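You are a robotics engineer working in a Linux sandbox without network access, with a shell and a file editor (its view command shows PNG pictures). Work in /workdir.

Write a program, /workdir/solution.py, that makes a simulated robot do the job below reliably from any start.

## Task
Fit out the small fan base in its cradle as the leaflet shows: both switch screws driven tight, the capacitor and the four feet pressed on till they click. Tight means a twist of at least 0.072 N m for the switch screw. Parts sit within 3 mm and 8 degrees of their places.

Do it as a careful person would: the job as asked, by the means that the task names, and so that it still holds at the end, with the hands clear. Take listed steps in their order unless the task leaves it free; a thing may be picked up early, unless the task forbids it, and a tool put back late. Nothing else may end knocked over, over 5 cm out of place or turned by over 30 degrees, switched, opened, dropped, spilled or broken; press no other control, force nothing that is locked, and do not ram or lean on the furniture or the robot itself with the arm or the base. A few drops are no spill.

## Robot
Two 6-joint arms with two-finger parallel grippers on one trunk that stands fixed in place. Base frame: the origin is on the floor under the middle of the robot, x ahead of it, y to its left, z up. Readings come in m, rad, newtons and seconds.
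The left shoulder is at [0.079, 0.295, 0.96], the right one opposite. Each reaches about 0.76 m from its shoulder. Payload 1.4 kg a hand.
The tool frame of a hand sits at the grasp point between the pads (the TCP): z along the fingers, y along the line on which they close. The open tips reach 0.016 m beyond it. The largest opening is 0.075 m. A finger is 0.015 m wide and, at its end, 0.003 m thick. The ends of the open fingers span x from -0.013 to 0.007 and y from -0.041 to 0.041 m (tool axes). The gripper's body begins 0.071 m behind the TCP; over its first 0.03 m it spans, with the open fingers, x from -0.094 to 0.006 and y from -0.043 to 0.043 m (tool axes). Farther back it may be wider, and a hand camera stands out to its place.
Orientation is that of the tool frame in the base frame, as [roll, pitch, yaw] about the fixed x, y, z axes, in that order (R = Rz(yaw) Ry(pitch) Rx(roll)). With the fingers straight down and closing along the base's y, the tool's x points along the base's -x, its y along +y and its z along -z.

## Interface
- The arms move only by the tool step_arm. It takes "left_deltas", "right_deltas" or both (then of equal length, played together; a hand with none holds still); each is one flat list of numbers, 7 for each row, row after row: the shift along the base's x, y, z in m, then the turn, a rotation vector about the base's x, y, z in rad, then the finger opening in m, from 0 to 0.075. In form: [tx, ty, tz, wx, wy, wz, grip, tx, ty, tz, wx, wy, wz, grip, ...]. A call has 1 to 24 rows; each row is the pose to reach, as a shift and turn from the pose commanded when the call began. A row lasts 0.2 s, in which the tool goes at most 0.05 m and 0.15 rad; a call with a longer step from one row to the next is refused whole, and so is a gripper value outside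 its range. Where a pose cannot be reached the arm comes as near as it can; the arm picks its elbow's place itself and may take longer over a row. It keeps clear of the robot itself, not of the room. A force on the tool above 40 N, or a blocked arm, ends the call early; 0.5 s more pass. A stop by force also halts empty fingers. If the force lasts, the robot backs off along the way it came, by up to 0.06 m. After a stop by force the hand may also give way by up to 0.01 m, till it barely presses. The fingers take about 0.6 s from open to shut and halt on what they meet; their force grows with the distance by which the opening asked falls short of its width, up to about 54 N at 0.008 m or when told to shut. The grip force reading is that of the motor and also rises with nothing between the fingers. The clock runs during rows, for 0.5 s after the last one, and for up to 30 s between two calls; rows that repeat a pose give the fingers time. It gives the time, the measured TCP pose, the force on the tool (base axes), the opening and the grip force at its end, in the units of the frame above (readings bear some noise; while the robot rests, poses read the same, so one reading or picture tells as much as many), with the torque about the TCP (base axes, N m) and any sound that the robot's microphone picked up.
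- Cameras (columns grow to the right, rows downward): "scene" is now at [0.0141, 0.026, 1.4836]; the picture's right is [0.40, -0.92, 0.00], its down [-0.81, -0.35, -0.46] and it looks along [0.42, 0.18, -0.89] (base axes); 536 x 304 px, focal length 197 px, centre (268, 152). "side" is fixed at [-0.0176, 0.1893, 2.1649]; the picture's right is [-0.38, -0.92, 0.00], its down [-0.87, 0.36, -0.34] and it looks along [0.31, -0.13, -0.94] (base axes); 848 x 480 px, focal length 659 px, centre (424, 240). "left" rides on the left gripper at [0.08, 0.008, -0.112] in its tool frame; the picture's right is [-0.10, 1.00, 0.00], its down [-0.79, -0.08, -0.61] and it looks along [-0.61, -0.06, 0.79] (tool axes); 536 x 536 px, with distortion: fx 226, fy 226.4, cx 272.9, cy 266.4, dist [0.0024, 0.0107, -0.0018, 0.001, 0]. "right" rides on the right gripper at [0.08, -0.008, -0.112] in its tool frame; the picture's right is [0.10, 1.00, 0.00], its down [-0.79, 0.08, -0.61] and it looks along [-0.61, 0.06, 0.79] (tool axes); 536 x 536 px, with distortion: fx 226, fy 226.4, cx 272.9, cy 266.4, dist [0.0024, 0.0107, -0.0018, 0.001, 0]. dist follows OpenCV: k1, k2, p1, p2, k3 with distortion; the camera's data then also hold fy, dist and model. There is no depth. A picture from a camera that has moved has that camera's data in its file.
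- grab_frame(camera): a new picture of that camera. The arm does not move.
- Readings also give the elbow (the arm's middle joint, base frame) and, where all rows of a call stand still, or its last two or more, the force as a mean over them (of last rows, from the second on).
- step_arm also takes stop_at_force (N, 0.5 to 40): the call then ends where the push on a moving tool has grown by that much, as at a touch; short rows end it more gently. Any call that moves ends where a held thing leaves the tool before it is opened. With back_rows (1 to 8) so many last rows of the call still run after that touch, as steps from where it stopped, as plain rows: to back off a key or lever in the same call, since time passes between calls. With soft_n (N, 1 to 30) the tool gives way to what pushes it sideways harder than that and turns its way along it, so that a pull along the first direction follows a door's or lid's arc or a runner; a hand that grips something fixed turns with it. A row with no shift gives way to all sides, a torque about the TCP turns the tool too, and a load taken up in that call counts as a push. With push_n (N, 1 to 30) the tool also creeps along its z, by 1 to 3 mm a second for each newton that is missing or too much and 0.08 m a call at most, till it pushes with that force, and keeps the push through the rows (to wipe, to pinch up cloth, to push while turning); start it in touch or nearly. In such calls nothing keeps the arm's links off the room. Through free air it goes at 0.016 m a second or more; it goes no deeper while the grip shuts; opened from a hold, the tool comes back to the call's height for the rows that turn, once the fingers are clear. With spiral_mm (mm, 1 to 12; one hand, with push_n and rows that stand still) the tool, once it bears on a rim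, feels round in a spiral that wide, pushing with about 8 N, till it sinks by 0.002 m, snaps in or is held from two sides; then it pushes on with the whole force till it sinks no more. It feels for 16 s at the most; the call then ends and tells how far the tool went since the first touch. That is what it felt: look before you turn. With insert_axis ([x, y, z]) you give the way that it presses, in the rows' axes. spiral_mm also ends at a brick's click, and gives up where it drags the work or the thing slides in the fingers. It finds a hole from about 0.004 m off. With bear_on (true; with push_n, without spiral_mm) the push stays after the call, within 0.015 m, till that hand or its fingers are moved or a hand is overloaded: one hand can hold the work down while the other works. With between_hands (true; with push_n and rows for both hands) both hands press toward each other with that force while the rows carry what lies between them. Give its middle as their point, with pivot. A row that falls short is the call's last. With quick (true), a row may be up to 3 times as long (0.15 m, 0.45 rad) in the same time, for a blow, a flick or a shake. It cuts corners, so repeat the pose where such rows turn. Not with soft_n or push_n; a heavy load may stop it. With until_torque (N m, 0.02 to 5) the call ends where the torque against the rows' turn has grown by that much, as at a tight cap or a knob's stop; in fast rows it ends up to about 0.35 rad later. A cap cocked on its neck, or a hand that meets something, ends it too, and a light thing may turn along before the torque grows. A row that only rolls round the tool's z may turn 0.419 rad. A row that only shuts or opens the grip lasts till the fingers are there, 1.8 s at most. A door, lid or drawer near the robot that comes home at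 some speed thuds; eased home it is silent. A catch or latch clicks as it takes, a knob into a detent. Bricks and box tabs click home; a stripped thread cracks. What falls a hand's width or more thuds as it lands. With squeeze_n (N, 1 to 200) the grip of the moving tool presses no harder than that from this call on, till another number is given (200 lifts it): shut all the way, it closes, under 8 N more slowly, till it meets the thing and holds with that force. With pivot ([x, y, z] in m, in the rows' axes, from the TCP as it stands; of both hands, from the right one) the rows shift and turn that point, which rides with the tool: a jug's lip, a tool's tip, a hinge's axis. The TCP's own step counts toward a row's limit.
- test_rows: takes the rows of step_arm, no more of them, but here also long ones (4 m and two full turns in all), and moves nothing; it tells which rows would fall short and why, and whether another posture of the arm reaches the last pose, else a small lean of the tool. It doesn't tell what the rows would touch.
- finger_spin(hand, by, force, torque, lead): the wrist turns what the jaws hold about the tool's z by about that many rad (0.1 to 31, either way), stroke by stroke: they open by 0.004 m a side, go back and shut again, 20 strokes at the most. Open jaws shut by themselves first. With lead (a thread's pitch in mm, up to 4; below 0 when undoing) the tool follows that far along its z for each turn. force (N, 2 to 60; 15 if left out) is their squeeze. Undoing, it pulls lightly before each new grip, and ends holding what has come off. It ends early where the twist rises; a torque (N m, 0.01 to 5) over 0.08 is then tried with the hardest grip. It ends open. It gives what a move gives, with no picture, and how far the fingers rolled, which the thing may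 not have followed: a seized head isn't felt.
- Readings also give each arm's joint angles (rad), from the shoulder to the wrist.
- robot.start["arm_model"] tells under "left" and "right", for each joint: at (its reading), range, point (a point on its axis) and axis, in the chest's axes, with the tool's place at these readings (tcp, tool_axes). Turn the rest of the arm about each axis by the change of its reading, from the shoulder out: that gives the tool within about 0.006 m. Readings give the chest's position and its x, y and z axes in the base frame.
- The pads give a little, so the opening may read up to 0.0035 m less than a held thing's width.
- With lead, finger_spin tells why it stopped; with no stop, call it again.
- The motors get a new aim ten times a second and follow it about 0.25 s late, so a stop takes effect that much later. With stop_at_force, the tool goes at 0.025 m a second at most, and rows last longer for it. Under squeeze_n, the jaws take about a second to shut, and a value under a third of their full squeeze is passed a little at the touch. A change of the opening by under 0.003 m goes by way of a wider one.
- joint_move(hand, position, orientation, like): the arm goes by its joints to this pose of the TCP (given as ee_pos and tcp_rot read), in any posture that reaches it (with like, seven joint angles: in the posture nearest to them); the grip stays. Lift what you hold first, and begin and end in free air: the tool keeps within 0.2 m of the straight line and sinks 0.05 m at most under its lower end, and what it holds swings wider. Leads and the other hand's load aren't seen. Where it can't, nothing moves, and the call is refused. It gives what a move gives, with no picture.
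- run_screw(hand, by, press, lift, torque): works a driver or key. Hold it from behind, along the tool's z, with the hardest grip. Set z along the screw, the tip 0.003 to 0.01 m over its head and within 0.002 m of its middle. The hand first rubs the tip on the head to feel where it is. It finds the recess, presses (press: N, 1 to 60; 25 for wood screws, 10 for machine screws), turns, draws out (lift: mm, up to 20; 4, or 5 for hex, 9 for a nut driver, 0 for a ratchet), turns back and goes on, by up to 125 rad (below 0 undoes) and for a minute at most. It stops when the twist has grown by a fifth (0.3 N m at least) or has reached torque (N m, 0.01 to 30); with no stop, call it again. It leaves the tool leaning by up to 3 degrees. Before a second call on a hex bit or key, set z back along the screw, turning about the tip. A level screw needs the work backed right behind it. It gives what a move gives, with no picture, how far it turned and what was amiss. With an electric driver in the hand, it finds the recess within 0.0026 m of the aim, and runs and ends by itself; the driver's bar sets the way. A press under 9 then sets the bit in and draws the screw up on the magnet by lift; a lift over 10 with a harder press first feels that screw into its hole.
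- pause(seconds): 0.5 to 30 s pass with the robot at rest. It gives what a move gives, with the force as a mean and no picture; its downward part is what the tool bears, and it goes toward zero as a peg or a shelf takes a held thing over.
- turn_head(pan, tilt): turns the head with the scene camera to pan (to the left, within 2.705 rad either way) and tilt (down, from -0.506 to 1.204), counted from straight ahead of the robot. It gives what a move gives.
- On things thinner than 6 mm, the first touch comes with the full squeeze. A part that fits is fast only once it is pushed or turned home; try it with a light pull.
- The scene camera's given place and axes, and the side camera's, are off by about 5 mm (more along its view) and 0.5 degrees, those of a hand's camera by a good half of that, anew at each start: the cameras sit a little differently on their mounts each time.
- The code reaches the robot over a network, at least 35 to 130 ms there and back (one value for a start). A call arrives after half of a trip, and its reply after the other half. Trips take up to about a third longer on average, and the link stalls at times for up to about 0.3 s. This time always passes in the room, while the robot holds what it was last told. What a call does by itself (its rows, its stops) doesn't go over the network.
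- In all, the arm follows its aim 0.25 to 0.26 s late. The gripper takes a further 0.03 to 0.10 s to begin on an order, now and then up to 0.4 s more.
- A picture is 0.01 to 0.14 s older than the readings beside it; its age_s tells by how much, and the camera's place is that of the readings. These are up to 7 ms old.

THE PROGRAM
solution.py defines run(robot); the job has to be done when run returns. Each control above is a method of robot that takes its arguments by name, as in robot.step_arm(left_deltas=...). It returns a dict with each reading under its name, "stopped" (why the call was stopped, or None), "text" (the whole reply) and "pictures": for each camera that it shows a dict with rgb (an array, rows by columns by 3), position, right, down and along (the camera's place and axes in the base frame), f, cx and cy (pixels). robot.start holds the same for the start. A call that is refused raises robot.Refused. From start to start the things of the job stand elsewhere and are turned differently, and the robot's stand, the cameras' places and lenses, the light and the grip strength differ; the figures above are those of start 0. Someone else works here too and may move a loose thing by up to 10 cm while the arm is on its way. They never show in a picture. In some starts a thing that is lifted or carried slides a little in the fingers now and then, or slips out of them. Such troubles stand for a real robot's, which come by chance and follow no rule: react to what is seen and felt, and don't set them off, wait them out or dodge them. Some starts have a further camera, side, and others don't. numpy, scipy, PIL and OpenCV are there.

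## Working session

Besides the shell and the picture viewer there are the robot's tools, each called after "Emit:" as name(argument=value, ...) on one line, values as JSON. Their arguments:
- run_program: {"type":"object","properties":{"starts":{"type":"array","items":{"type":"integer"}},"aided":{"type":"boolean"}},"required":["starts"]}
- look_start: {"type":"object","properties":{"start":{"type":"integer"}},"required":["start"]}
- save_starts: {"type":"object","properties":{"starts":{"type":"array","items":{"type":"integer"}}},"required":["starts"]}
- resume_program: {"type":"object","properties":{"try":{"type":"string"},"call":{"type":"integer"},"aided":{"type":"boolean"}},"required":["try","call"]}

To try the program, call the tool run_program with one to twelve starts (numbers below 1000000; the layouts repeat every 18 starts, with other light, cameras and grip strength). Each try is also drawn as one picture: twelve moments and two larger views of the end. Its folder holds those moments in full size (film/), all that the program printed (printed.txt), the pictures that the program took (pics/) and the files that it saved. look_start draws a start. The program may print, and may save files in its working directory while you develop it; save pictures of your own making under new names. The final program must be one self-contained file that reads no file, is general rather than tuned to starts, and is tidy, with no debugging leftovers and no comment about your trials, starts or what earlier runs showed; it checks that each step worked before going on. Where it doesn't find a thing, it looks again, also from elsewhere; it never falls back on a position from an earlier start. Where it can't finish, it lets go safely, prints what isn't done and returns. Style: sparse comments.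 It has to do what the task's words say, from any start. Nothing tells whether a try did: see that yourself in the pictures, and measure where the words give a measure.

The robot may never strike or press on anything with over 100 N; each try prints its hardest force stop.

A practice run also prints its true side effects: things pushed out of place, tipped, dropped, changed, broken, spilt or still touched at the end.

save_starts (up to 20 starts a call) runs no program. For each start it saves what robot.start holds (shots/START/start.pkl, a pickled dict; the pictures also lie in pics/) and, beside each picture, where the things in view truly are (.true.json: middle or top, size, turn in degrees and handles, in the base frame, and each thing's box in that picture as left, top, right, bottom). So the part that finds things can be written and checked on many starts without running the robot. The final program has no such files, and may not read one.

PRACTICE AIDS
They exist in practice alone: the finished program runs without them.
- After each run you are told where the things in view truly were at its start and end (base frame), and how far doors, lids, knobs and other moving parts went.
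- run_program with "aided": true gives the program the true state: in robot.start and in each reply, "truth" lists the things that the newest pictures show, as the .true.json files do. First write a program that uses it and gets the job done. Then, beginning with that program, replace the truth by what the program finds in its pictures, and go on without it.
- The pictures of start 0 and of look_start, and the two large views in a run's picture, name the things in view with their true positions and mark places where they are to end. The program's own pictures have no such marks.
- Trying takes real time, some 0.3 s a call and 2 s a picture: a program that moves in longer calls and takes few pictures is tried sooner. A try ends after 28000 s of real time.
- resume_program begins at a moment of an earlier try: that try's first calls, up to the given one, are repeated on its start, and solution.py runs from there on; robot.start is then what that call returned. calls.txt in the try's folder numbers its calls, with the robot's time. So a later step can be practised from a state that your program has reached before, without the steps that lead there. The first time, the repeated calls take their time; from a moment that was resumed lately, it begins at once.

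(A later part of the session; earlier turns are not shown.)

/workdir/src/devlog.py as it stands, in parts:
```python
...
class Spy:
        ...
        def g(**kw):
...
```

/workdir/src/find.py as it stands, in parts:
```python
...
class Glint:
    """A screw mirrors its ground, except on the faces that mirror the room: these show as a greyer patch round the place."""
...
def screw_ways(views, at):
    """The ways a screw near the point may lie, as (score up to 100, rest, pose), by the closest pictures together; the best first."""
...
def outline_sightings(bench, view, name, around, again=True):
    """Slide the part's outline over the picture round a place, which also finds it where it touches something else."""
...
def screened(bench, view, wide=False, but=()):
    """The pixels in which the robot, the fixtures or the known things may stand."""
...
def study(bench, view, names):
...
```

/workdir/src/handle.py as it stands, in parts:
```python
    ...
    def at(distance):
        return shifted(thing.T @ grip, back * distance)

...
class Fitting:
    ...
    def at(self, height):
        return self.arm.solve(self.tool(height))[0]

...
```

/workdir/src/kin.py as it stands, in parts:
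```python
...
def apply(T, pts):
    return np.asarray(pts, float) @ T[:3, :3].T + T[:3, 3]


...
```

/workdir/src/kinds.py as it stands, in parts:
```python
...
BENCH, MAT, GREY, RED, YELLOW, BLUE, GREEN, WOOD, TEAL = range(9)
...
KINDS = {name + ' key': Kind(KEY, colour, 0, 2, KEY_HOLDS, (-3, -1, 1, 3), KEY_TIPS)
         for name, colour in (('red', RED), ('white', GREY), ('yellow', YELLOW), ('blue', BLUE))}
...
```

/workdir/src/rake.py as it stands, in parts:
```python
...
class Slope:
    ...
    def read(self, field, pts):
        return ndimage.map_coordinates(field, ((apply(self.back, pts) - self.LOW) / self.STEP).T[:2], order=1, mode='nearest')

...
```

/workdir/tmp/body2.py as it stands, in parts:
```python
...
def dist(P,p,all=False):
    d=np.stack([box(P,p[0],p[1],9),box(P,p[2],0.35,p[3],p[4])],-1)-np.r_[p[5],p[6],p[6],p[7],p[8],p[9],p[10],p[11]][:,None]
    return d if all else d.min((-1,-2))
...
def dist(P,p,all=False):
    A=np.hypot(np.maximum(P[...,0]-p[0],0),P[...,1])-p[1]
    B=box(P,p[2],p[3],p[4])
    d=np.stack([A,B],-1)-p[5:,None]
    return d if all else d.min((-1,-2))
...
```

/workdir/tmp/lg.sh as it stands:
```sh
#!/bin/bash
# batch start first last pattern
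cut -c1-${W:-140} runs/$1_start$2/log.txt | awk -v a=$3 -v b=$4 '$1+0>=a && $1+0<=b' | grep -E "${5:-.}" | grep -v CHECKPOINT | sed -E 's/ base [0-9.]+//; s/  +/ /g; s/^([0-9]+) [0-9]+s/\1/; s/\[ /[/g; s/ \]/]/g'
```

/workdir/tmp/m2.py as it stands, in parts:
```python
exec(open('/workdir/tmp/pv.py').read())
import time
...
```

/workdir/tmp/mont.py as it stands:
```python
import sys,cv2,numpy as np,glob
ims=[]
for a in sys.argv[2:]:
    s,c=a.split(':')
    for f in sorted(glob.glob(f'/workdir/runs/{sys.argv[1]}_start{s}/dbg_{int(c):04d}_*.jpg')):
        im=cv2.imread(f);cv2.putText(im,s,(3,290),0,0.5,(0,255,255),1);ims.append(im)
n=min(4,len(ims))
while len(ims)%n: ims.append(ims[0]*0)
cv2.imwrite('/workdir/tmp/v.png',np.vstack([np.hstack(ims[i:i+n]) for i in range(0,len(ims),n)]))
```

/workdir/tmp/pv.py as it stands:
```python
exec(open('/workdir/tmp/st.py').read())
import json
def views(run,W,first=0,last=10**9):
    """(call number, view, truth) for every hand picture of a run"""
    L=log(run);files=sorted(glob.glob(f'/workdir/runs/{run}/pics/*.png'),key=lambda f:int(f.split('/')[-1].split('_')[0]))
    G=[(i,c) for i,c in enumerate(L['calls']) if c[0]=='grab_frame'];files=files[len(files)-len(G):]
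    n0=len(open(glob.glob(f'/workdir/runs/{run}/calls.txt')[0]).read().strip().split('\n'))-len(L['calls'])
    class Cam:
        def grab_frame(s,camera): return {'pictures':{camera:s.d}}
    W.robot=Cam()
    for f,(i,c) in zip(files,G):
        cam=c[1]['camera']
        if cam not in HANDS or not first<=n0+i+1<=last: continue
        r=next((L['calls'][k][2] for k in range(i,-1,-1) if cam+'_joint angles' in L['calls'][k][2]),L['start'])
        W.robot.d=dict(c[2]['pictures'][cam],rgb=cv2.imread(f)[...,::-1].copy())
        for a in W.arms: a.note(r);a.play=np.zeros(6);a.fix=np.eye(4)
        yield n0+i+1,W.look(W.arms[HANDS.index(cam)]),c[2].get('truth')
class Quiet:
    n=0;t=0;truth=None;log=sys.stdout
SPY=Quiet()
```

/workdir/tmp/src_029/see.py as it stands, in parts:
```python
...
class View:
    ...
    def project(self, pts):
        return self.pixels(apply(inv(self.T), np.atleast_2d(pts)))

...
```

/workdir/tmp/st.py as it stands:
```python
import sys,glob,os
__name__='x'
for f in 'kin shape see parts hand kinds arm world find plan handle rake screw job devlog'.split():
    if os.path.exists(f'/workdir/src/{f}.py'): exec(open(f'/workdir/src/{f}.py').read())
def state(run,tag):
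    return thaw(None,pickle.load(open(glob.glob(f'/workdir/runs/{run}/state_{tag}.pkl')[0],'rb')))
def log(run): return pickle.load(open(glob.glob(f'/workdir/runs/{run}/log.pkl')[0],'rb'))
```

```bash
cd /workdir; python tmp/mont.py 034 133:517 133:519 133:521 133:523 126:504 126:508 126:487 126:485; grep -n "^def \|^class \|    def " src/find.py
```

```text
11:def paint(view, mask, shape, T, value=1):
24:def grown(mask, by):
28:def sort_colours(bench, view):
50:class Blob:
51:    def __init__(self, view, pixels, unsure):
59:def blobs(view, colour, hidden):
77:def guesses(view, blob, kind, floor):
107:def lying(kind, T, slack=0.004, spin=0.2, sink=0.0):
117:def screw_facets():
129:class Glint:
132:    def __init__(self, view, at, within):
150:    def template(self, T):
162:    def slide(self, picture, template):
165:    def likeness(self, T):
172:    def match(self, T, doubt):
186:def screw_ways(views, at):
198:def lead(ways, T):
205:class Sighting(Thing):
206:    def __init__(self, name, rest, fit, score, view):
211:    def matches(self, other, within):
215:def sightings(view, names, hidden, where, floor=TABLE):
237:def plate_sightings(view, base, hidden):
262:def outline_sightings(bench, view, name, around, again=True):
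302:def agree(seen, wanted, tipped):
326:class Clutter:
330:    def __init__(self, base, views, things):
357:    def distance(self, pts):
361:    def bare(self, pts):
366:def screened(bench, view, wide=False, but=()):
383:def floor_sightings(bench, view, name):
393:def study(bench, view, names):
394:    def on_bench(p):
408:def glance(bench, target, distance, **how):
418:def search(bench, wanted, views, near=None):
422:    def likely(sightings):
427:    def stock():
431:    def slide(view, name):
485:def recover(bench, thing, near, views=()):
494:def seek_lost(bench, seats):
500:def survey(bench):
```

View /workdir/tmp/v.png

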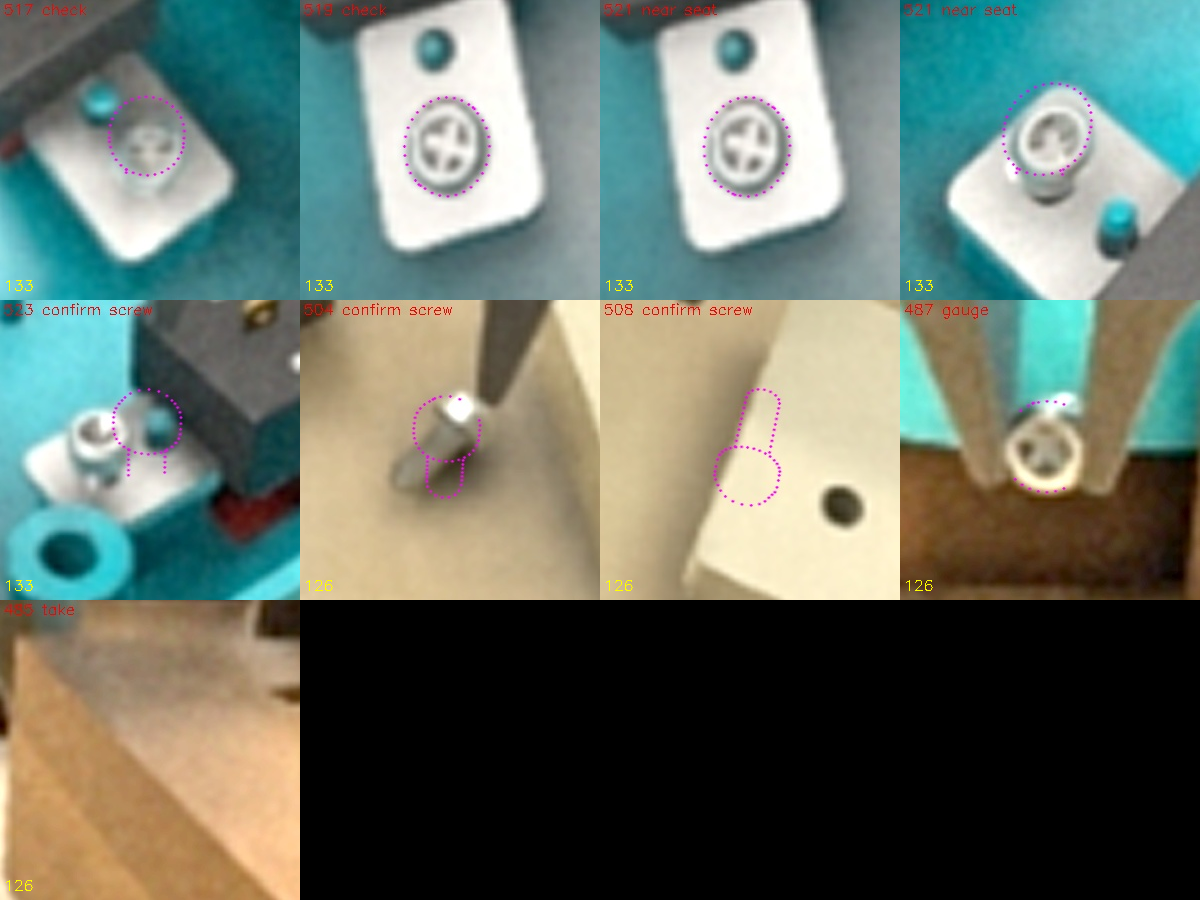

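```bash
cd /workdir; cat > tmp/tr.py <<'E'
exec(open('/workdir/tmp/st.py').read())
run,name=sys.argv[1:3];a,b=int(sys.argv[3]),int(sys.argv[4])
L=log(run);last=None
for i,c in enumerate(L['calls']):
    if a<=i+1<=b and c[2].get('truth') is not None and c[0]=='grab_frame':
        s=[(t['centre'],t['yaw'],t['tilt']) for t in c[2]['truth'] if name in t['name'] and 'centre' in t and (name!='screw' or 'driver' not in t['name'])]
        if s!=last: print(i+1,s)
        last=s
E
python tmp/tr.py 034_start126 screw 495 660 | head -30; sed -n 366,531p src/find.py
```

```text
504 [([0.452, -0.24, 0.743], -20.0, 78), ([0.642, 0.002, 0.748], -19.0, 0)]
529 [([0.452, -0.24, 0.743], -20.0, 78)]
532 [([0.452, -0.24, 0.743], -20.0, 78), ([0.642, 0.002, 0.748], -19.0, 0)]
536 [([0.452, -0.24, 0.743], -20.0, 78)]
540 [([0.642, 0.002, 0.748], -19.0, 0)]
543 []
550 [([0.452, -0.24, 0.743], -20.0, 78), ([0.642, 0.002, 0.748], -19.0, 0)]
556 []
558 [([0.452, -0.24, 0.743], -20.0, 78), ([0.642, 0.002, 0.748], -19.0, 0)]
560 [([0.452, -0.24, 0.743], -20.0, 78)]
566 [([0.642, 0.002, 0.748], -19.0, 0)]
584 []
590 [([0.452, -0.24, 0.743], -20.0, 78), ([0.642, 0.002, 0.748], -19.0, 0)]
607 [([0.452, -0.24, 0.743], -20.0, 78)]
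616 [([0.642, 0.002, 0.748], -19.0, 0)]
632 [([0.641, 0.001, 0.778], -18.0, 0)]
634 [([0.528, 0.076, 0.818], 12.0, 1)]
636 [([0.53, 0.077, 0.81], 12.0, 0)]
638 [([0.534, 0.077, 0.805], 11.0, 1)]
640 [([0.534, 0.077, 0.806], 11.0, 1)]
642 [([0.534, 0.078, 0.807], 11.0, 0)]
644 [([0.533, 0.077, 0.804], 11.0, 0)]
648 [([0.532, 0.078, 0.808], 11.0, 0)]
650 [([0.53, 0.081, 0.809], 13.0, 0)]
652 [([0.531, 0.08, 0.808], 14.0, 0)]
654 []
658 [([0.53, 0.08, 0.797], 14.0, 0)]
def screened(bench, view, wide=False, but=()):
    """The pixels in which the robot, the fixtures or the known things may stand."""
    if not hasattr(view, 'odd'):
        sort_colours(bench, view)
    hands, rest, leaflet = np.zeros((3,) + view.odd.shape, np.uint8)
    paint(view, hands, hand_shape(round(view.gap / MM)), view.tool)
    paint(view, hands, hand_shape(round(view.beside[1] / MM)), view.beside[0])
    if view.load is not None:
        paint(view, hands, view.arm.load.shape, view.load)
    for shape, T in bench.solids():
        if shape not in (LEAFLET, *but):
            paint(view, rest, shape, T)
    paint(view, leaflet, LEAFLET, bench.base @ pose(None, -EX * 0.006))
    leaflet = grown(leaflet, 2) & ~np.isin(view.colour, (YELLOW, WOOD, BENCH))
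    return grown(hands, 4) | leaflet | (grown(rest, 3) if wide else grown(rest & view.odd, 1))


def floor_sightings(bench, view, name):
    """What has fallen into the base stands out against its teal floor."""
    inner, blank = copy.copy(view), np.zeros((2,) + view.odd.shape, np.uint8)
    inner.odd, inner.shade = view.colour != TEAL, np.full(view.odd.shape, KINDS[name].shade)
    inner.colour = np.select([~inner.odd, (view.colour == MAT) & (KINDS[name].colour == GREY)], [BENCH, GREY], view.colour.astype(int))
    hidden = screened(bench, inner, but=(BASE, CRADLE)) | grown(paint(view, blank[0], HOLES, bench.base), 1)
    hidden |= paint(view, blank[1], INSIDE, bench.base) == 0
    return sightings(inner, [name], hidden, lambda p: beyond_wall(apply(inv(bench.base), p)) < 0, TABLE + FLOOR * MM)


def study(bench, view, names):
    def on_bench(p):
        x, y, _ = apply(inv(bench.base), p)
        return -0.35 < x < 0.3 and -0.55 < y < 0.45 and np.linalg.norm(p - view.T[:3, 3]) < 0.55

    bench.dress(view)
    view.hiders += [(BASE, bench.base, 0), (CRADLE, bench.base, 0)]
    hidden, small = screened(bench, view), [name for name in names if name != 'plate']
    seen = sightings(view, small, hidden, on_bench)
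    seen += plate_sightings(view, bench.base, hidden) if 'plate' in names else []
    seen += floor_sightings(bench, view, small[0]) if bench.things and small else []
    vars(view).pop('img', None)
    return seen


def glance(bench, target, distance, **how):
    """A picture of the point by the nearer hand."""
    for arm in sorted(bench.arms, key=lambda a: np.linalg.norm(target - a.root)):
        bench.park(arm.partner)
        view = bench.look_at(arm, target, distance, **how)
        if view is not None:
            return view
    return None


def search(bench, wanted, views, near=None):
    """Find the wanted things: in the pictures at hand, by a closer look at what is in doubt, and by looking round."""
    seen, slid = [], set()

    def likely(sightings):
        """The parts of other jobs lie farther out."""
        return [s for s in sightings for x, y, _ in [apply(inv(bench.base), s.at)]
                if -0.27 < x < 0.19 and -0.42 < y < 0.34 or near is not None and math.dist(s.at[:2], near[:2]) < 0.13]

    def stock():
        found = [s for s in agree(seen, wanted, tipped) if s.merit > 0.15]
        return found, [name for name in wanted if sum(s.name == name for s in found) < wanted[name] and 'block' not in name]

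    def slide(view, name):
        around = near if view.target is None else view.target
        fresh = (view, name) not in slid and around is not None
        slid.add((view, name))
        return likely(outline_sightings(bench, view, name, around)) if fresh else []

    seen += likely(s for view in views for s in study(bench, view, list(wanted)))
    spots = [(-0.16, y, 0) for y in (0, -0.25, 0.25)] + [(0.115, y, 0) for y in (0.05, -0.05, 0.15, -0.15, -0.3)] + [(0, 0.3, 0), (0, -0.3, 0)]
    spots, checked, tipped = list(apply(bench.base, spots)), [], 0.6 if bench.things else 0.15
    if near is not None:
        spots = [np.r_[near[:2] + 0.09 * d, TABLE] for d in [np.zeros(2), *COMPASS[2::4]]] + spots
    for _ in range(28):
        seen += [s for view, name in itertools.product(views, stock()[1]) for s in slide(view, name)]
        found, missing = stock()
        if not bench.things and any(s.name == 'driver' and s.merit > 1 for s in found):
            bench.sighted, bench.ceiling = [(s.shape, s.T) for s in found], TABLE + 0.045
        looks = [sum(math.dist(s.at, p) < 0.02 for p in checked) for s in found]
        odd = [s.rest > 0 and s.name != 'screw' for s in found]
        doubtful = [(s, n) for s, n, o in zip(found, looks, odd) if n < (s.merit < 12 and o) + (s.merit < 5 or o) and 'block' not in s.name]
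        say('search', [(s.name, s.rest, round(float(s.merit), 1)) for s in found if s.merit < 9 or s.rest], 'missing', missing)
        if doubtful:
            s, n = doubtful[0]
            checked.append(s.at)
            view = glance(bench, s.at, 0.13 + 1.6 * s.shape.ball[3], show=s.skin, spin=1.1 if n else None)
        elif missing and spots:
            k = min(range(len(spots)), key=lambda k: np.linalg.norm(spots[k] - apply(bench.base, USUALLY_AT[missing[0]]))) \
                if missing[0] in USUALLY_AT and near is None else 0
            spot = spots.pop(k)
            spot = spot + EZ * (FLOOR * MM * (beyond_wall(apply(inv(bench.base), spot)) < 0) + 0.005)
            view = glance(bench, spot, 0.32 if 'plate' in missing else 0.22, show=spot + np.c_[COMPASS * 0.02, np.zeros(16)])
        else:
            break
        if view is not None:
            views.append(view)
            new = likely(study(bench, view, list(wanted)))
            if doubtful and not any(o.matches(s, 0.008 + 0.1 * s.shape.ball[3]) and o.score > 0.3 for o in new):
                new += slide(view, s.name)
                if not view.hidden(s.at[None])[0] and not any(o.matches(s, 0.008 + 0.1 * s.shape.ball[3]) and o.score > 0.3 for o in new):
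                    for o in seen:
                        o.weight *= 0.01 if o.matches(s, 0.015) else 1
            seen += new
    found = stock()[0]
    for screw in (s for s in found if s.name == 'screw'):
        for spin in (1.2, -1.2, None):
            ways = screw_ways(views, screw.at)
            _, screw.rest, screw.T = ways[0]
            say('screw ways', screw.rest, 'score %.0f lead %.1f' % (ways[0][0], lead(ways, screw.T)), screw.T[:3, 2], tru('screw', screw.at))
            if spin is None or lead(ways, screw.T) > 6:
                break
            view = glance(bench, screw.at, 0.14, show=screw.skin, spin=spin, slant=0.6)
            views += [view] * (view is not None)
    return found


def recover(bench, thing, near, views=()):
    """Find a thing again that is not where it was."""
    thing.T, thing.near = None, near
    found = search(bench, {thing.name: 1}, list(views), near)
    if not found:
        raise Missing('the %s is not to be found' % thing.name)
    thing.T, thing.rest = found[0].T, found[0].rest


def seek_lost(bench, seats):
    for thing in bench.things:
        if thing.T is None and thing.held is None and any(seat.name == thing.name for seat in seats):
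            recover(bench, thing, thing.near)


def survey(bench):
    """Calibrate both arms on the base, and find every part."""
    views = []
    for arm in bench.arms:
        bench.park(arm)
    bench.find_base()
    for arm in bench.arms:
        own = []
        for spin, tilt, grip in ((0, 0.2, OPEN), (1.3, 0.2, 0.05), (-1.3, 0.2, 0.03), (0, 0.7, OPEN)):
            arm.grip = grip
            own.append(bench.look_at(arm, apply(bench.base, (0, 0, 0.06)), 0.24, spin=spin, tilt=tilt))
        arm.grip = 0.02
        spots = [(-0.16, 0.22, 0.24), (-0.17, 0, 0.24), (0.12, 0.06, 0.24), (0.02, 0.28, 0.32), (0.12, -0.12, 0.24)] if arm.side > 0 else \
            [(-0.17, -0.12, 0.24), (-0.14, -0.32, 0.24), (0.11, -0.3, 0.28), (0.1, -0.14, 0.24)]
        for x, y, distance in spots:
            spot = apply(bench.base, (x, y, 0.005))
            own.append(bench.look_at(arm, spot, distance, show=spot + np.c_[COMPASS * 0.02, np.zeros(16)]))
        own = [view for view in own if view is not None]
        arm.measure_mount(own)
        for view in own:
            vars(view).pop('img', None)
        views += own
        bench.park(arm)
    for _ in range(3):
        bench.rig.improve()
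    bench.learning = False
    for s in search(bench, {name: NUMBER.get(name, 1) for name in KINDS}, views):
        bench.things.append(Thing(s.name, s.T, s.rest))
    bench.clutter = Clutter(bench.base, [(view, screened(bench, view, True)) for view in views], bench.things)
    bench.sighted, bench.ceiling, bench.front = [], TABLE, min(apply(inv(bench.base), t.at)[0] for t in bench.things)
    for name in KINDS:
        bench.things += [Thing(name, None, 0) for _ in range(NUMBER.get(name, 1) - sum(t.name == name for t in bench.things))]
```

```bash
cd /workdir; cat > tmp/a1.py <<'E'
exec(open('/workdir/tmp/pv.py').read())
W=state('034_start126','4')
sc=[t for t in W.things if t.name=='screw'];print([t.at for t in sc])
sc[1].T=None if sc[1].at[1]<0.1 and sc[1].at[0]<0.6 else sc[1].T
ims=[]
for n,v,tr in views('034_start126',W,503,513):
    im=v.rgb[...,::-1].copy()
    p=v.project(np.array([[0.452,-0.24,0.743]]))[0];cv2.circle(im,tuple(p.astype(int)),14,(0,0,255),1)
    cv2.putText(im,'%d %s'%(n,v.arm.name),(3,14),0,0.5,(0,0,255),1);ims.append(cv2.resize(im,(400,400)))
    ws=screw_ways([v],np.array([0.447,-0.24,0.744]));print(n,v.share,[(round(w[0]),w[1],apply(w[2],KINDS['screw'].middle)*1e3) for w in ws[:2]])
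cv2.imwrite('tmp/v.png',np.vstack([np.hstack(ims[:3]),np.hstack((ims[3:]+[ims[0]*0]*3)[:3])]))
E
python tmp/a1.py; sed -n 117,203p src/find.py
```

```text
[array([0.5, 0. , 0.7]), array([0.6, 0. , 0.7])]
504 0.0 [(97, 1, array([ 450.4, -237. ,  743.9])), (94, 1, array([ 450.4, -236.7,  743.9]))]
506 0.0 [(97, 1, array([ 450.5, -237.1,  743.9])), (88, 1, array([ 450.6, -237.2,  743.9]))]
508 0.0 [(97, 1, array([ 450. , -239.9,  743.9])), (88, 1, array([ 450. , -239.5,  743.9]))]
510 0.0 [(97, 1, array([ 450.4, -236.7,  743.9])), (89, 1, array([ 450.3, -236.8,  743.9]))]
512 0.8029045643153527 [(97, 1, array([ 453.1, -238.1,  743.9])), (97, 1, array([ 452.8, -238.2,  743.9]))]
def screw_facets():
    """Small patches of the screw's surface: their places, and their normals scaled by their areas."""
    line, ring = np.array([(0, 0), *SCREW_PROFILE, (16, 0)]) * (MM, MM / 2), np.c_[disc(2, n=40), np.zeros(40)]
    pts, normals = [], []
    for a, b in zip(line, line[1:]):
        n = math.ceil(math.dist(a, b) / 0.0005)
        for z, r in a + np.outer(np.arange(n) + 0.5, b - a) / n:
            pts.append(ring * r + EZ * z)
            normals.append((ring * (b - a)[0] - EZ * (b - a)[1]) / n * r * math.pi / 20)
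    return np.vstack(pts), np.vstack(normals)


class Glint:
    """A screw mirrors its ground, except on the faces that mirror the room: these show as a greyer patch round the place."""

    def __init__(self, view, at, within):
        self.view, self.scale = view, view.f[0] / max(0.05, apply(inv(view.T), at)[2])
        self.size = 2 * int((within + 0.011) * self.scale) + 1
        self.corner = np.round(view.project(at)[0]) - self.size // 2
        uv = np.indices((self.size,) * 2)[::-1].transpose(1, 2, 0) + self.corner
        L, ground = np.log(view.colours(uv) + 6), HUES[TEAL if at[2] > TABLE + 0.035 else BENCH]
        hue, way = L[..., ::2] - L[..., 1:2] - view.arm.tint - ground, HUES[GREY] - ground
        grey = hue @ way / (way @ way)
        grey -= np.median(grey[abs(grey) < 0.6]) if (abs(grey) < 0.6).any() else 0
        width = int(0.013 * self.scale) | 1
        large = cv2.morphologyEx((grey > 0.45).astype(np.uint8), cv2.MORPH_OPEN, cv2.getStructuringElement(cv2.MORPH_ELLIPSE, (width, width)))
        hands = paint(view, np.zeros(view.rgb.shape[:2], np.uint8), *view.hiders[0][:2])
        unknown = grown(large, 1) | grown(cv2.remap(hands, *np.float32(uv.transpose(2, 0, 1)), cv2.INTER_NEAREST), 2) | (abs(hue @ unit(way[::-1] * (1, -1))) > 0.3)
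        uv = uv.reshape(-1, 2)
        unknown |= (view.hidden(view.on_level(uv, at[2])) | ~view.inside(uv)).reshape(grey.shape)
        self.known, self.grey = np.float32(~unknown), np.float32(grey.clip(0, 1) * ~unknown)
        self.field = np.float32(np.clip(grey / 0.65, 0, 1) - 0.45) * self.known

    def template(self, T):
        eye, (pts, normals) = apply(inv(T), self.view.T[:3, 3]), screw_facets()
        ray = unit(KINDS['screw'].middle - eye)
        facing = -normals @ ray
        ok = facing > 0
        ok[ok] = ~SCREW.blocks(pts[ok], eye, -0.0003)
        rise = (ray + 2 * normals * (facing / np.sum(normals ** 2, 1))[:, None]) @ T[2, :3]
        shine = np.maximum(np.clip(0.5 + 2 * rise, 0, 1), 0.6 * (pts[:, 2] < 0.0118))
        uv, half = self.view.project(apply(T, np.vstack([KINDS['screw'].middle, pts[ok]]))), int(0.011 * self.scale)
        picture = np.histogram2d(*(uv[1:] - uv[0]).T[::-1], [np.arange(-half - 0.5, half + 1)] * 2, weights=(shine * facing)[ok])[0]
        return cv2.GaussianBlur(np.float32(picture * self.scale ** 2), (0, 0), 0.7), uv[0] - self.corner

    def slide(self, picture, template):
        return cv2.filter2D(picture, -1, template, borderType=cv2.BORDER_CONSTANT) / (0.001 * self.scale) ** 2

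    def likeness(self, T):
        """How much of the patch a screw within some 2 mm of T accounts for, however brightly it shines."""
        template, centre = self.template(T)
        template = cv2.GaussianBlur(template, (0, 0), 0.8)
        away = np.sum((np.indices(self.grey.shape)[::-1].transpose(1, 2, 0) - centre) ** 2, 2) / (0.002 * self.scale) ** 2
        return np.max(self.slide(self.grey, template) ** 2 / (self.slide(self.known + 0.05, template ** 2) + 1e-6) - 0.6 * away)

    def match(self, T, doubt):
        """Slide the screw over the patch; doubt: how far it may be from T along x, y and z. The share tells how well it is filled."""
        template, centre = self.template(T)
        at = apply(T, KINDS['screw'].middle)
        J = (self.view.project(at + np.eye(3) * MM) - self.view.project(at)).T / MM * doubt
        moves = (np.indices(self.field.shape)[::-1].transpose(1, 2, 0) - centre) @ np.linalg.pinv(J).T
        match = self.slide(self.field, template)
        score = match - 0.6 * np.sum(moves ** 2, 2)
        best = np.unravel_index(score.argmax(), score.shape)
        weight = np.exp((score - score[best]) / 0.7)
        area = self.slide(self.known, template)[best]
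        return Fit(shifted(T, np.average(moves, (0, 1), weight[..., None] * np.ones(3)) * doubt), None, 0.2 + 2 * match[best] / (area + 3), area, score[best])


def screw_ways(views, at):
    """The ways a screw near the point may lie, as (score up to 100, rest, pose), by the closest pictures together; the best first."""
    views = [v for v in views if v.inside(v.project(at))[0] and apply(inv(v.T), at)[2] > 0.05 and not v.hidden(at[None])[0]] or views
    glints = [Glint(view, at, 0.012) for view in sorted(views, key=lambda v: math.dist(v.T[:3, 3], at))[:4]]
    floor, ways = TABLE + FLOOR * MM * (at[2] > TABLE + 0.035), []
    for rest, yaw in [(0, 0), (2, 0)] + [(1, k * math.pi / 12) for k in range(24)]:
        fit = glints[0].match(flat(at[0], at[1], floor, yaw) @ KINDS['screw'].rests[rest], (0.004, 0.004, 0.0003))
        ways.append((sum(glint.likeness(fit.T) for glint in glints), rest, fit.T))
    best = max(1, *(way[0] for way in ways))
    return sorted(((100 * score / best - (0, 3, 16)[rest], rest, T) for score, rest, T in ways), key=lambda way: -way[0])


def lead(ways, T):
    """By how much the ways in which the screw points as at T are ahead of the others."""
    alike = np.array([way[2][:3, 2] @ T[:3, 2] > 0.8 for way in ways])
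    scores = np.array([way[0] for way in ways])
    return scores[alike].max(initial=-99) - scores[~alike].max()
```

View /workdir/tmp/v.png

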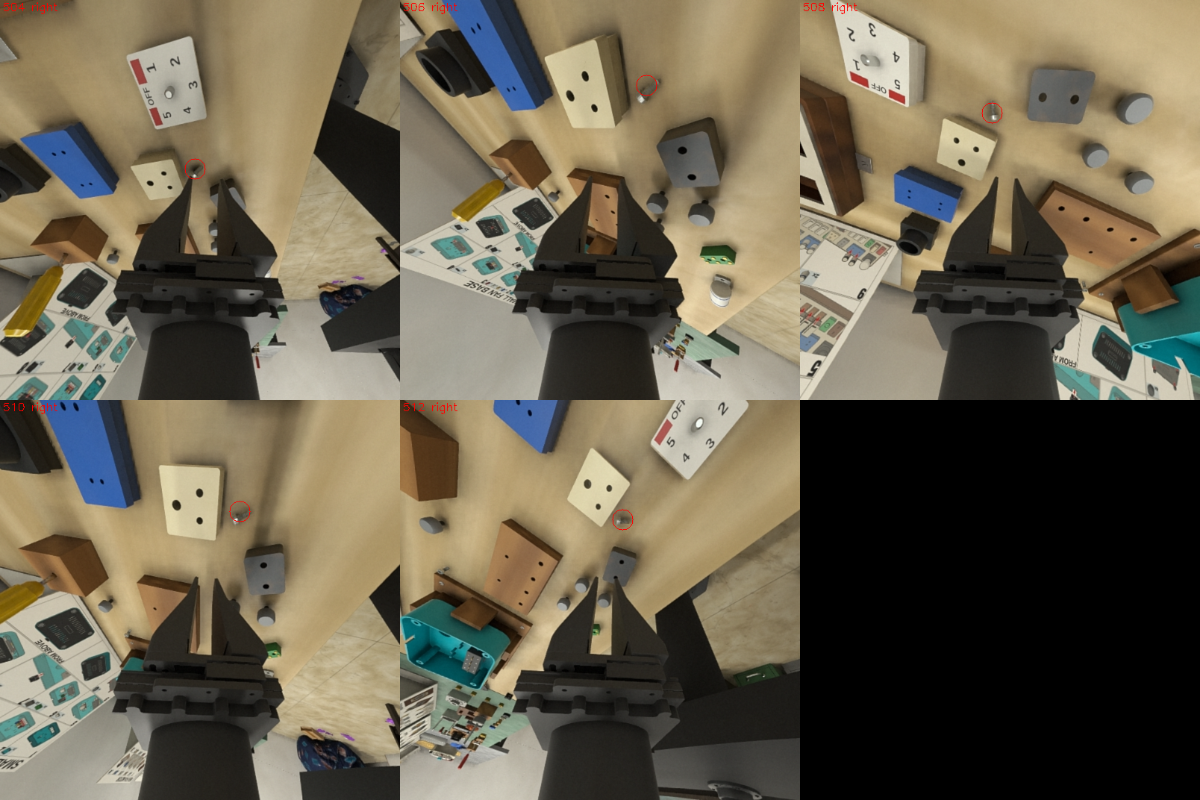

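```bash
cd /workdir; cat > tmp/a1.py <<'E'
exec(open('/workdir/tmp/pv.py').read())
W=state('034_start126','4')
sc=[t for t in W.things if t.name=='screw']
[t for t in sc if t.at[0]<0.6][0].T=None
near=np.array([0.452,-0.24,0.743]);ims=[]
for n,v,tr in views('034_start126',W,503,520):
    S=study(W,v,['screw']);O=outline_sightings(W,v,'screw',near)
    f=lambda L:[(s.rest,round(float(s.score),2),round(float(s.weight),2),np.round((s.at-near)*1e3)[:2]) for s in L if math.dist(s.at,near)<0.04]
    print(n,f(S),f(O))
    p=v.project(near)[0].astype(int);g=Glint(v,near,0.009)
    if len(ims)<5:
      cut=lambda a:cv2.resize(np.uint8(a)[max(0,p[1]-40):p[1]+40,max(0,p[0]-40):p[0]+40],(160,160),interpolation=cv2.INTER_NEAREST)
      g3=lambda a:np.dstack([a]*3)
      ims.append(np.vstack([cut(v.rgb[...,::-1]),np.dstack([cut(v.odd*255),cut(screened(W,v)*255),cut((v.colour==GREY)*255)]),g3(cv2.resize(np.uint8((g.field+0.45)*250),(160,160),interpolation=cv2.INTER_NEAREST))]))
cv2.imwrite('tmp/v.png',np.hstack(ims))
E
python tmp/a1.py; sed -n 205,235p src/find.py;  sed -n 262,324p src/find.py
```

```text
504 [(1, -0.3, 24.23, array([-0.,  3.])), (2, -0.26, 25.61, array([-1., -1.])), (0, -0.33, 26.01, array([-3., -3.]))] [(0, 0.6, 20.78, array([28., 21.]))]
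506 [(1, 0.15, 50.15, array([-1.,  4.])), (1, 0.01, 49.97, array([-1.,  4.])), (0, -0.01, 54.27, array([-4.,  1.]))] [(0, 0.6, 39.96, array([30., 13.]))]
508 [(1, 0.16, 32.84, array([-3., -0.])), (1, -0.0, 32.9, array([-2.,  1.]))] []
510 [(1, 0.17, 36.55, array([-2.,  2.])), (1, -0.19, 36.46, array([-1.,  3.]))] []
512 [(1, -0.01, 20.83, array([1., 2.])), (0, -0.05, 21.72, array([3., 0.])), (1, -0.16, 20.82, array([0., 2.]))] []
514 [(1, 0.25, 14.92, array([2., 1.])), (1, 0.03, 14.95, array([1., 3.])), (0, 0.02, 15.51, array([3., 4.]))] []
516 [] []
518 [(0, -0.06, 19.46, array([-3.,  0.])), (2, 0.18, 19.39, array([-2.,  2.]))] []
520 [(1, 0.13, 16.33, array([-1., -2.])), (1, -0.03, 16.22, array([0., 1.])), (0, -0.14, 16.8, array([ 1., -1.]))] []
class Sighting(Thing):
    def __init__(self, name, rest, fit, score, view):
        super().__init__(name, fit.T, rest)
        self.share, self.score, self.view, self.middle = fit.share, score, view, self.at
        self.weight = 1 / np.linalg.norm(self.middle - view.T[:3, 3]) ** 2

    def matches(self, other, within):
        return self.name == other.name and (self.rest == other.rest or self.name == 'screw') and math.dist(self.middle, other.middle) < within


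def sightings(view, names, hidden, where, floor=TABLE):
    """The parts of these names that the picture may show at places which pass the test where."""
    out = []
    for colour in {KINDS[name].colour for name in names}:
        for blob in blobs(view, colour, hidden):
            if view.rays(blob.middle)[0, 2] > -0.15 or not where(view.on_level(blob.middle, floor + 0.012)[0]):
                continue
            options = [(misfit + 0.012 * (rest > 0), name, rest, T) for name in names
                       if KINDS[name].colour == colour and KINDS[name].off_shade(blob.shade) < 0.35
                       for misfit, rest, T in guesses(view, blob, KINDS[name], floor)[:3]]
            options.sort(key=lambda o: o[0])
            for misfit, name, rest, T in options[:4]:
                if misfit < options[0][0] + 0.03:
                    kind = KINDS[name]
                    reaches = (8, 6, 4, 3, 2, 1.5) if kind.shape.ball[3] > 0.04 else (3, 2, 1.5, 1.5)
                    fit = fit_edges(kind.shape, T, [view], lying(kind, T), reaches)
                    score = fit.share - 7 * misfit - kind.off_shade(blob.shade) - 0.015 * (~blob.sure).sum()
                    out.append(Sighting(name, rest, fit, score, view))
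                    out[-1].dbg = (fit.share, misfit, blob.shade, blob.sure.sum())
    return out

def outline_sightings(bench, view, name, around, again=True):
    """Slide the part's outline over the picture round a place, which also finds it where it touches something else."""
    kind, around, size = KINDS[name], np.r_[around[:2], TABLE + 0.01], 161
    if kind.shape.ball[3] > 0.08 or 'block' in name or not view.inside(view.project(around))[0]:
        return []
    hidden = screened(bench, view)
    if name == 'screw':
        glint = Glint(view, around, 0.04)
        starts = [flat(*around[:2], TABLE, k * math.pi / 4) @ kind.rests[k > 0] for k in range(9)]
        fit = max((glint.match(T, (0.03, 0.03, 0.0003)) for T in starts), key=lambda fit: fit.score)
        at = apply(fit.T, kind.middle)
        (u, v), (x, y, _) = view.project(at)[0].round().astype(int).clip(0, len(hidden) - 1), apply(inv(bench.base), at)
        return [Sighting(name, 0, fit, min(0.6, fit.score / 30), view)] if -0.243 < x < 0.151 and y > -0.375 and not hidden[v, u] else []
    above = copy.copy(view)
    above.T, above.dist, above.c, above.f = pose(DOWN, view.T[:3, 3]), np.zeros(5), 0, np.full(2, (view.T[2, 3] - around[2]) / 0.0015)
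    above.c = size // 2 - above.project(around)[0]
    pts = above.on_level(np.indices((size, size)).reshape(2, -1).T[:, ::-1], around[2])
    uv, options = np.float32(view.project(pts)).reshape(size, size, 2), []
    shadow = (view.colour == BENCH) & (view.shade < 0) & (kind.shade > -0.4)
    own = np.isin(view.colour, FAMILY[kind.colour])
    field = cv2.remap(np.float32(np.select([hidden, shadow | ~view.odd, own], [0, -1, 1], -0.3)), uv, None, cv2.INTER_LINEAR)
    for index, rest in enumerate(kind.rests):
        for yaw in kind.yaws(rest, math.pi / 12):
            T = flat(*around[:2], TABLE, yaw) @ rest
            inner = paint(above, np.zeros((size, size), np.uint8), kind.shape, T) > 0
            ring = grown(inner, 4) & ~grown(inner, 1)
            match = cv2.filter2D(field, -1, inner / inner.sum() - 0.8 * ring / ring.sum(), borderType=cv2.BORDER_CONSTANT)
            options.append((match.max() - 0.03 * (index > 0), index, shifted(T, pts[match.argmax()] - around)))
    options.sort(key=lambda option: -option[0])
    if again and options[0][0] > 0.8:
        return outline_sightings(bench, view, name, options[0][2][:3, 3], False)
    out = []
    for match, index, T in options[:6]:
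        if match > 0.9:
            fit = fit_edges(kind.shape, T, [view], lying(kind, T), (5, 4, 3, 2, 1.5, 1.5))
            out.append(Sighting(name, index, fit, fit.share - 0.25 - 0.3 * max(0, 1.5 - match), view))
            out[-1].dbg = (fit.share, match)
    return out


def agree(seen, wanted, tipped):
    """Sort sightings into things, the best attested first. wanted: how many there are of each name; tipped: the odds of a block on its side."""
    wanted, found = dict(wanted), []
    seen = [s for s in seen if s.score > 0.2]
    while True:
        best = (0.0, None)
        for seed in seen:
            if wanted.get(seed.name, 0) > 0:
                near, votes = 0.006 + 0.1 * KINDS[seed.name].shape.ball[3], {}
                for s in seen:
                    if s.matches(seed, near):
                        votes[s.view] = max(votes.get(s.view, 0), (s.score - 0.2) ** 2 * s.weight * (1 if not s.rest else 0.75 if s.kind.round else tipped))
                merit = sum(votes.values()) + votes[seed.view] * seed.score
                best = (merit, seed) if merit > best[0] else best
        merit, seed = best
        if seed is None:
            return found
        seed.merit = merit
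        found.append(seed)
        wanted[seed.name] -= 1
        back, shape = inv(seed.T), KINDS[seed.name].shape
        seen = [s for s in seen if shape.depth(apply(back, [s.at]))[0] > 0.006 or {s.name, seed.name} == {'driver', 'tool block'}]
```

View /workdir/tmp/v.png

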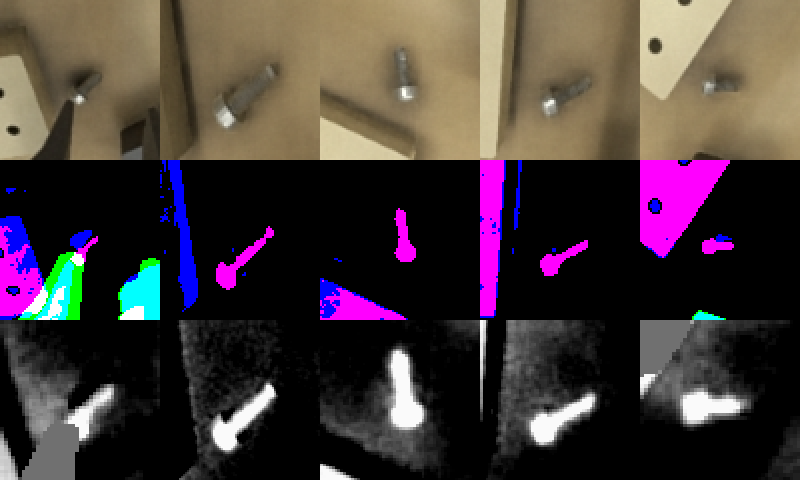

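```bash
cd /workdir; W=120 tmp/lg.sh 034 132 487 530 | grep -v "search\|draw" | cut -c1-200 | tail -22; grep -A12 "^529.*EXC Trace" runs/034_start132/log.txt | cut -c1-150 | tail -9; W=120 tmp/lg.sh 034 132 750 1060 "move|take|gauge|set down|confirm|ways" | head -48
```

```text
487 screw ways 1 score 97 lead 8.6 [-0.95 -0.25 0.17] [([0.617, 0.311, 0.743], -84.0, 78)]
487 raked screw 1 [101.9 120.2] [0.61 0.32 0.74] [([0.617, 0.311, 0.743], -84.0, 78)]
487 stroke screw left cost -4.7 [118.7 40. 180. 0. 0.7 0.1 -55.6] ['screw']
509 over along 1 aside -4.1 z 5.7 [([0.617, 0.311, 0.743], -84.0, 78)] [([0.622, 0.311, 0.814], 83.0, 89
511 down along -0 aside -0.1 z -0.8 [([0.617, 0.311, 0.743], -84.0, 78)] [([0.62, 0.31, 0.809], 122.0, 8
523 screw ways 1 score 97 lead 8.8 [-0.7 0.7 0.17] [([0.617, 0.349, 0.743], -132.0, 78)]
523 raked screw 1 [102.1 159.3] [0.61 0.36 0.74] [([0.617, 0.349, 0.743], -132.0, 78)]
525 EXC the switch has slipped out
526 !! step_arm stopped in row 1 (left hand): the held thing left the tool; the commanded pose is now the measure
526 not arrived [892.2 600.8 515.8 -667.3 178.4 -1613.3]
529 STEP L real 1290 s
529 EXC Traceback (most recent call last):
529 STEP 4 real 0 s
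529 move screw left cost 2.3 tilt 30 None 0.0 
  File "solution.py", line 2544, in fit_part
    carry_out(bench, *choose(bench, seat), seat)
                      ~~~~~~^^^^^^^^^^^^^
  File "solution.py", line 1941, in choose
    thing = loose[order[0]]
            ~~~~~^^^^^^^^^^
IndexError: list index out of range

529 843s STEP 4 real 0 s
750 set down [1.4 2. 0.8] [0.4 0.46 0.75] [([0.41, 0.447, 0.743], -176.0, 78)]
750 move screw left cost 0.6 tilt 6 None 0.0 
752 confirm screw share 1.10 lead -30.3 [-14.7 7.9 -1.1]
752 screw ways 1 score 97 lead 4.6 [0. 0.98 0.17] [([0.41, 0.447, 0.743], -176.0, 78)]
754 screw ways 1 score 97 lead 13.4 [0.98 0. 0.17] [([0.41, 0.447, 0.743], -176.0, 78)]
754 move screw left cost 11.1 tilt 26 0 0.0 
756 confirm screw share 1.25 lead 3.5 [-1.4 -0.1 -0.1]
770 take screw left q2 0.93 slack 9 room 3 off 4.0 n 5 [-0.2 1.4 -3.4 7.9 26.5 -0.6] gap 17.7 of 9.0 share 1.25 
772 move screw left cost 3.6 tilt 40 None 0.0 
774 confirm screw share 0.71 lead -42.4 [-0.8 -2.7 -0.2]
774 screw ways 1 score 97 lead 1.3 [0.49 0.85 0.17] []
776 screw ways 1 score 97 lead 11.3 [0.25 -0.95 0.17] [([0.41, 0.447, 0.743], -176.0, 78)]
776 move screw left cost 8.0 tilt 38 None 0.0 
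779 confirm screw share 1.14 lead -6.9 [-13.9 8.9 0.7]
803 take screw left q2 1.90 slack 9 room 4 off 15.8 n 10 [11.5 2.9 -8.3 -9. 71.2 -2.4] gap 17.7 of 9.0 share 0.2
805 move screw left cost 6.6 tilt 50 None 0.0 
808 confirm screw share 0.20 lead -99.6 [1.7 0.6 0.2]
808 screw ways 1 score 97 lead 9.7 [0.49 0.85 0.17] [([0.41, 0.447, 0.743], -177.0, 78)]
808 move screw left cost 8.2 tilt 32 0 0.0 
810 confirm screw share 0.78 lead 0.4 [6.4 -2.9 0.1]
834 take screw left q2 1.14 slack 9 room 4 off 18.0 n 10 [11.3 0.4 -11.8 -7.7 33.2 -8.3] gap 17.7 of 9.0 sha
836 move screw left cost 10.4 tilt 4 1 0.0 
838 confirm screw share 0.04 lead -5.1 [6.7 0.8 0.6]
838 screw ways 0 score 100 lead 6.3 [0. 0. 1.] [([0.41, 0.447, 0.743], -177.0, 78)]
838 move screw left cost 0.7 tilt 0 None 0.0 
840 confirm screw share 0.16 lead 1.5 [-1.6 -0.4 0.2]
840 screw ways 0 score 100 lead 3.1 [0. 0. 1.] [([0.41, 0.447, 0.743], -177.0, 78)]
842 screw ways 0 score 100 lead 8.6 [0. 0. 1.] []
842 move screw left cost 0.8 tilt 6 None 0.0 
845 confirm screw share 0.20 lead -14.5 [0.3 3. -0.7]
845 screw ways 1 score 97 lead 8.2 [0.95 0.25 0.17] [([0.41, 0.447, 0.743], -177.0, 78)]
845 move screw left cost 5.6 tilt 4 None 0.0 
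847 confirm screw share 1.22 lead 4.6 [-0.87 0.13 -0.25]
871 take screw left q2 1.73 slack 9 room 3 off 16.8 n 10 [-2.6 1.2 -14.9 13.6 10.7 -3.6] gap 17.8 of 9.0 sha
873 move screw left cost 7.5 tilt 46 None 0.0 
875 confirm screw share 1.13 lead -17.7 [3.9 -5.4 1.1]
875 screw ways 0 score 100 lead 18.7 [0. 0. 1.] []
875 move screw left cost 3.1 tilt 0 None 0.0 
877 confirm screw share 0.42 lead -2.5 [0.35 0.16 0.02]
889 screw ways 1 score 97 lead 2.6 [-0.95 -0.25 0.17] [([0.41, 0.447, 0.743], -177.0, 78)]
891 screw ways 1 score 97 lead 1.3 [0.49 -0.85 0.17] [([0.41, 0.447, 0.743], -177.0, 78)]
893 screw ways 1 score 97 lead 1.5 [-0.25 0.95 0.17] [([0.41, 0.447, 0.743], -177.0, 78)]
893 move screw left cost 6.6 tilt 44 None 0.0 
895 confirm screw share 0.42 lead 8.7 [-1.6 -0.5 -0.8]
900 screw ways 1 score 97 lead 11.4 [-0.7 0.7 0.17] [([0.617, 0.349, 0.743], -132.0, 78)]
900 move screw left cost 8.9 tilt 38 None 0.0 
902 confirm screw share 0.20 lead -2.6 [-2.3 -0.1 -0.]
902 screw ways 1 score 97 lead 7.5 [-0.49 -0.85 0.17] [([0.41, 0.447, 0.743], -177.0, 78)]
```

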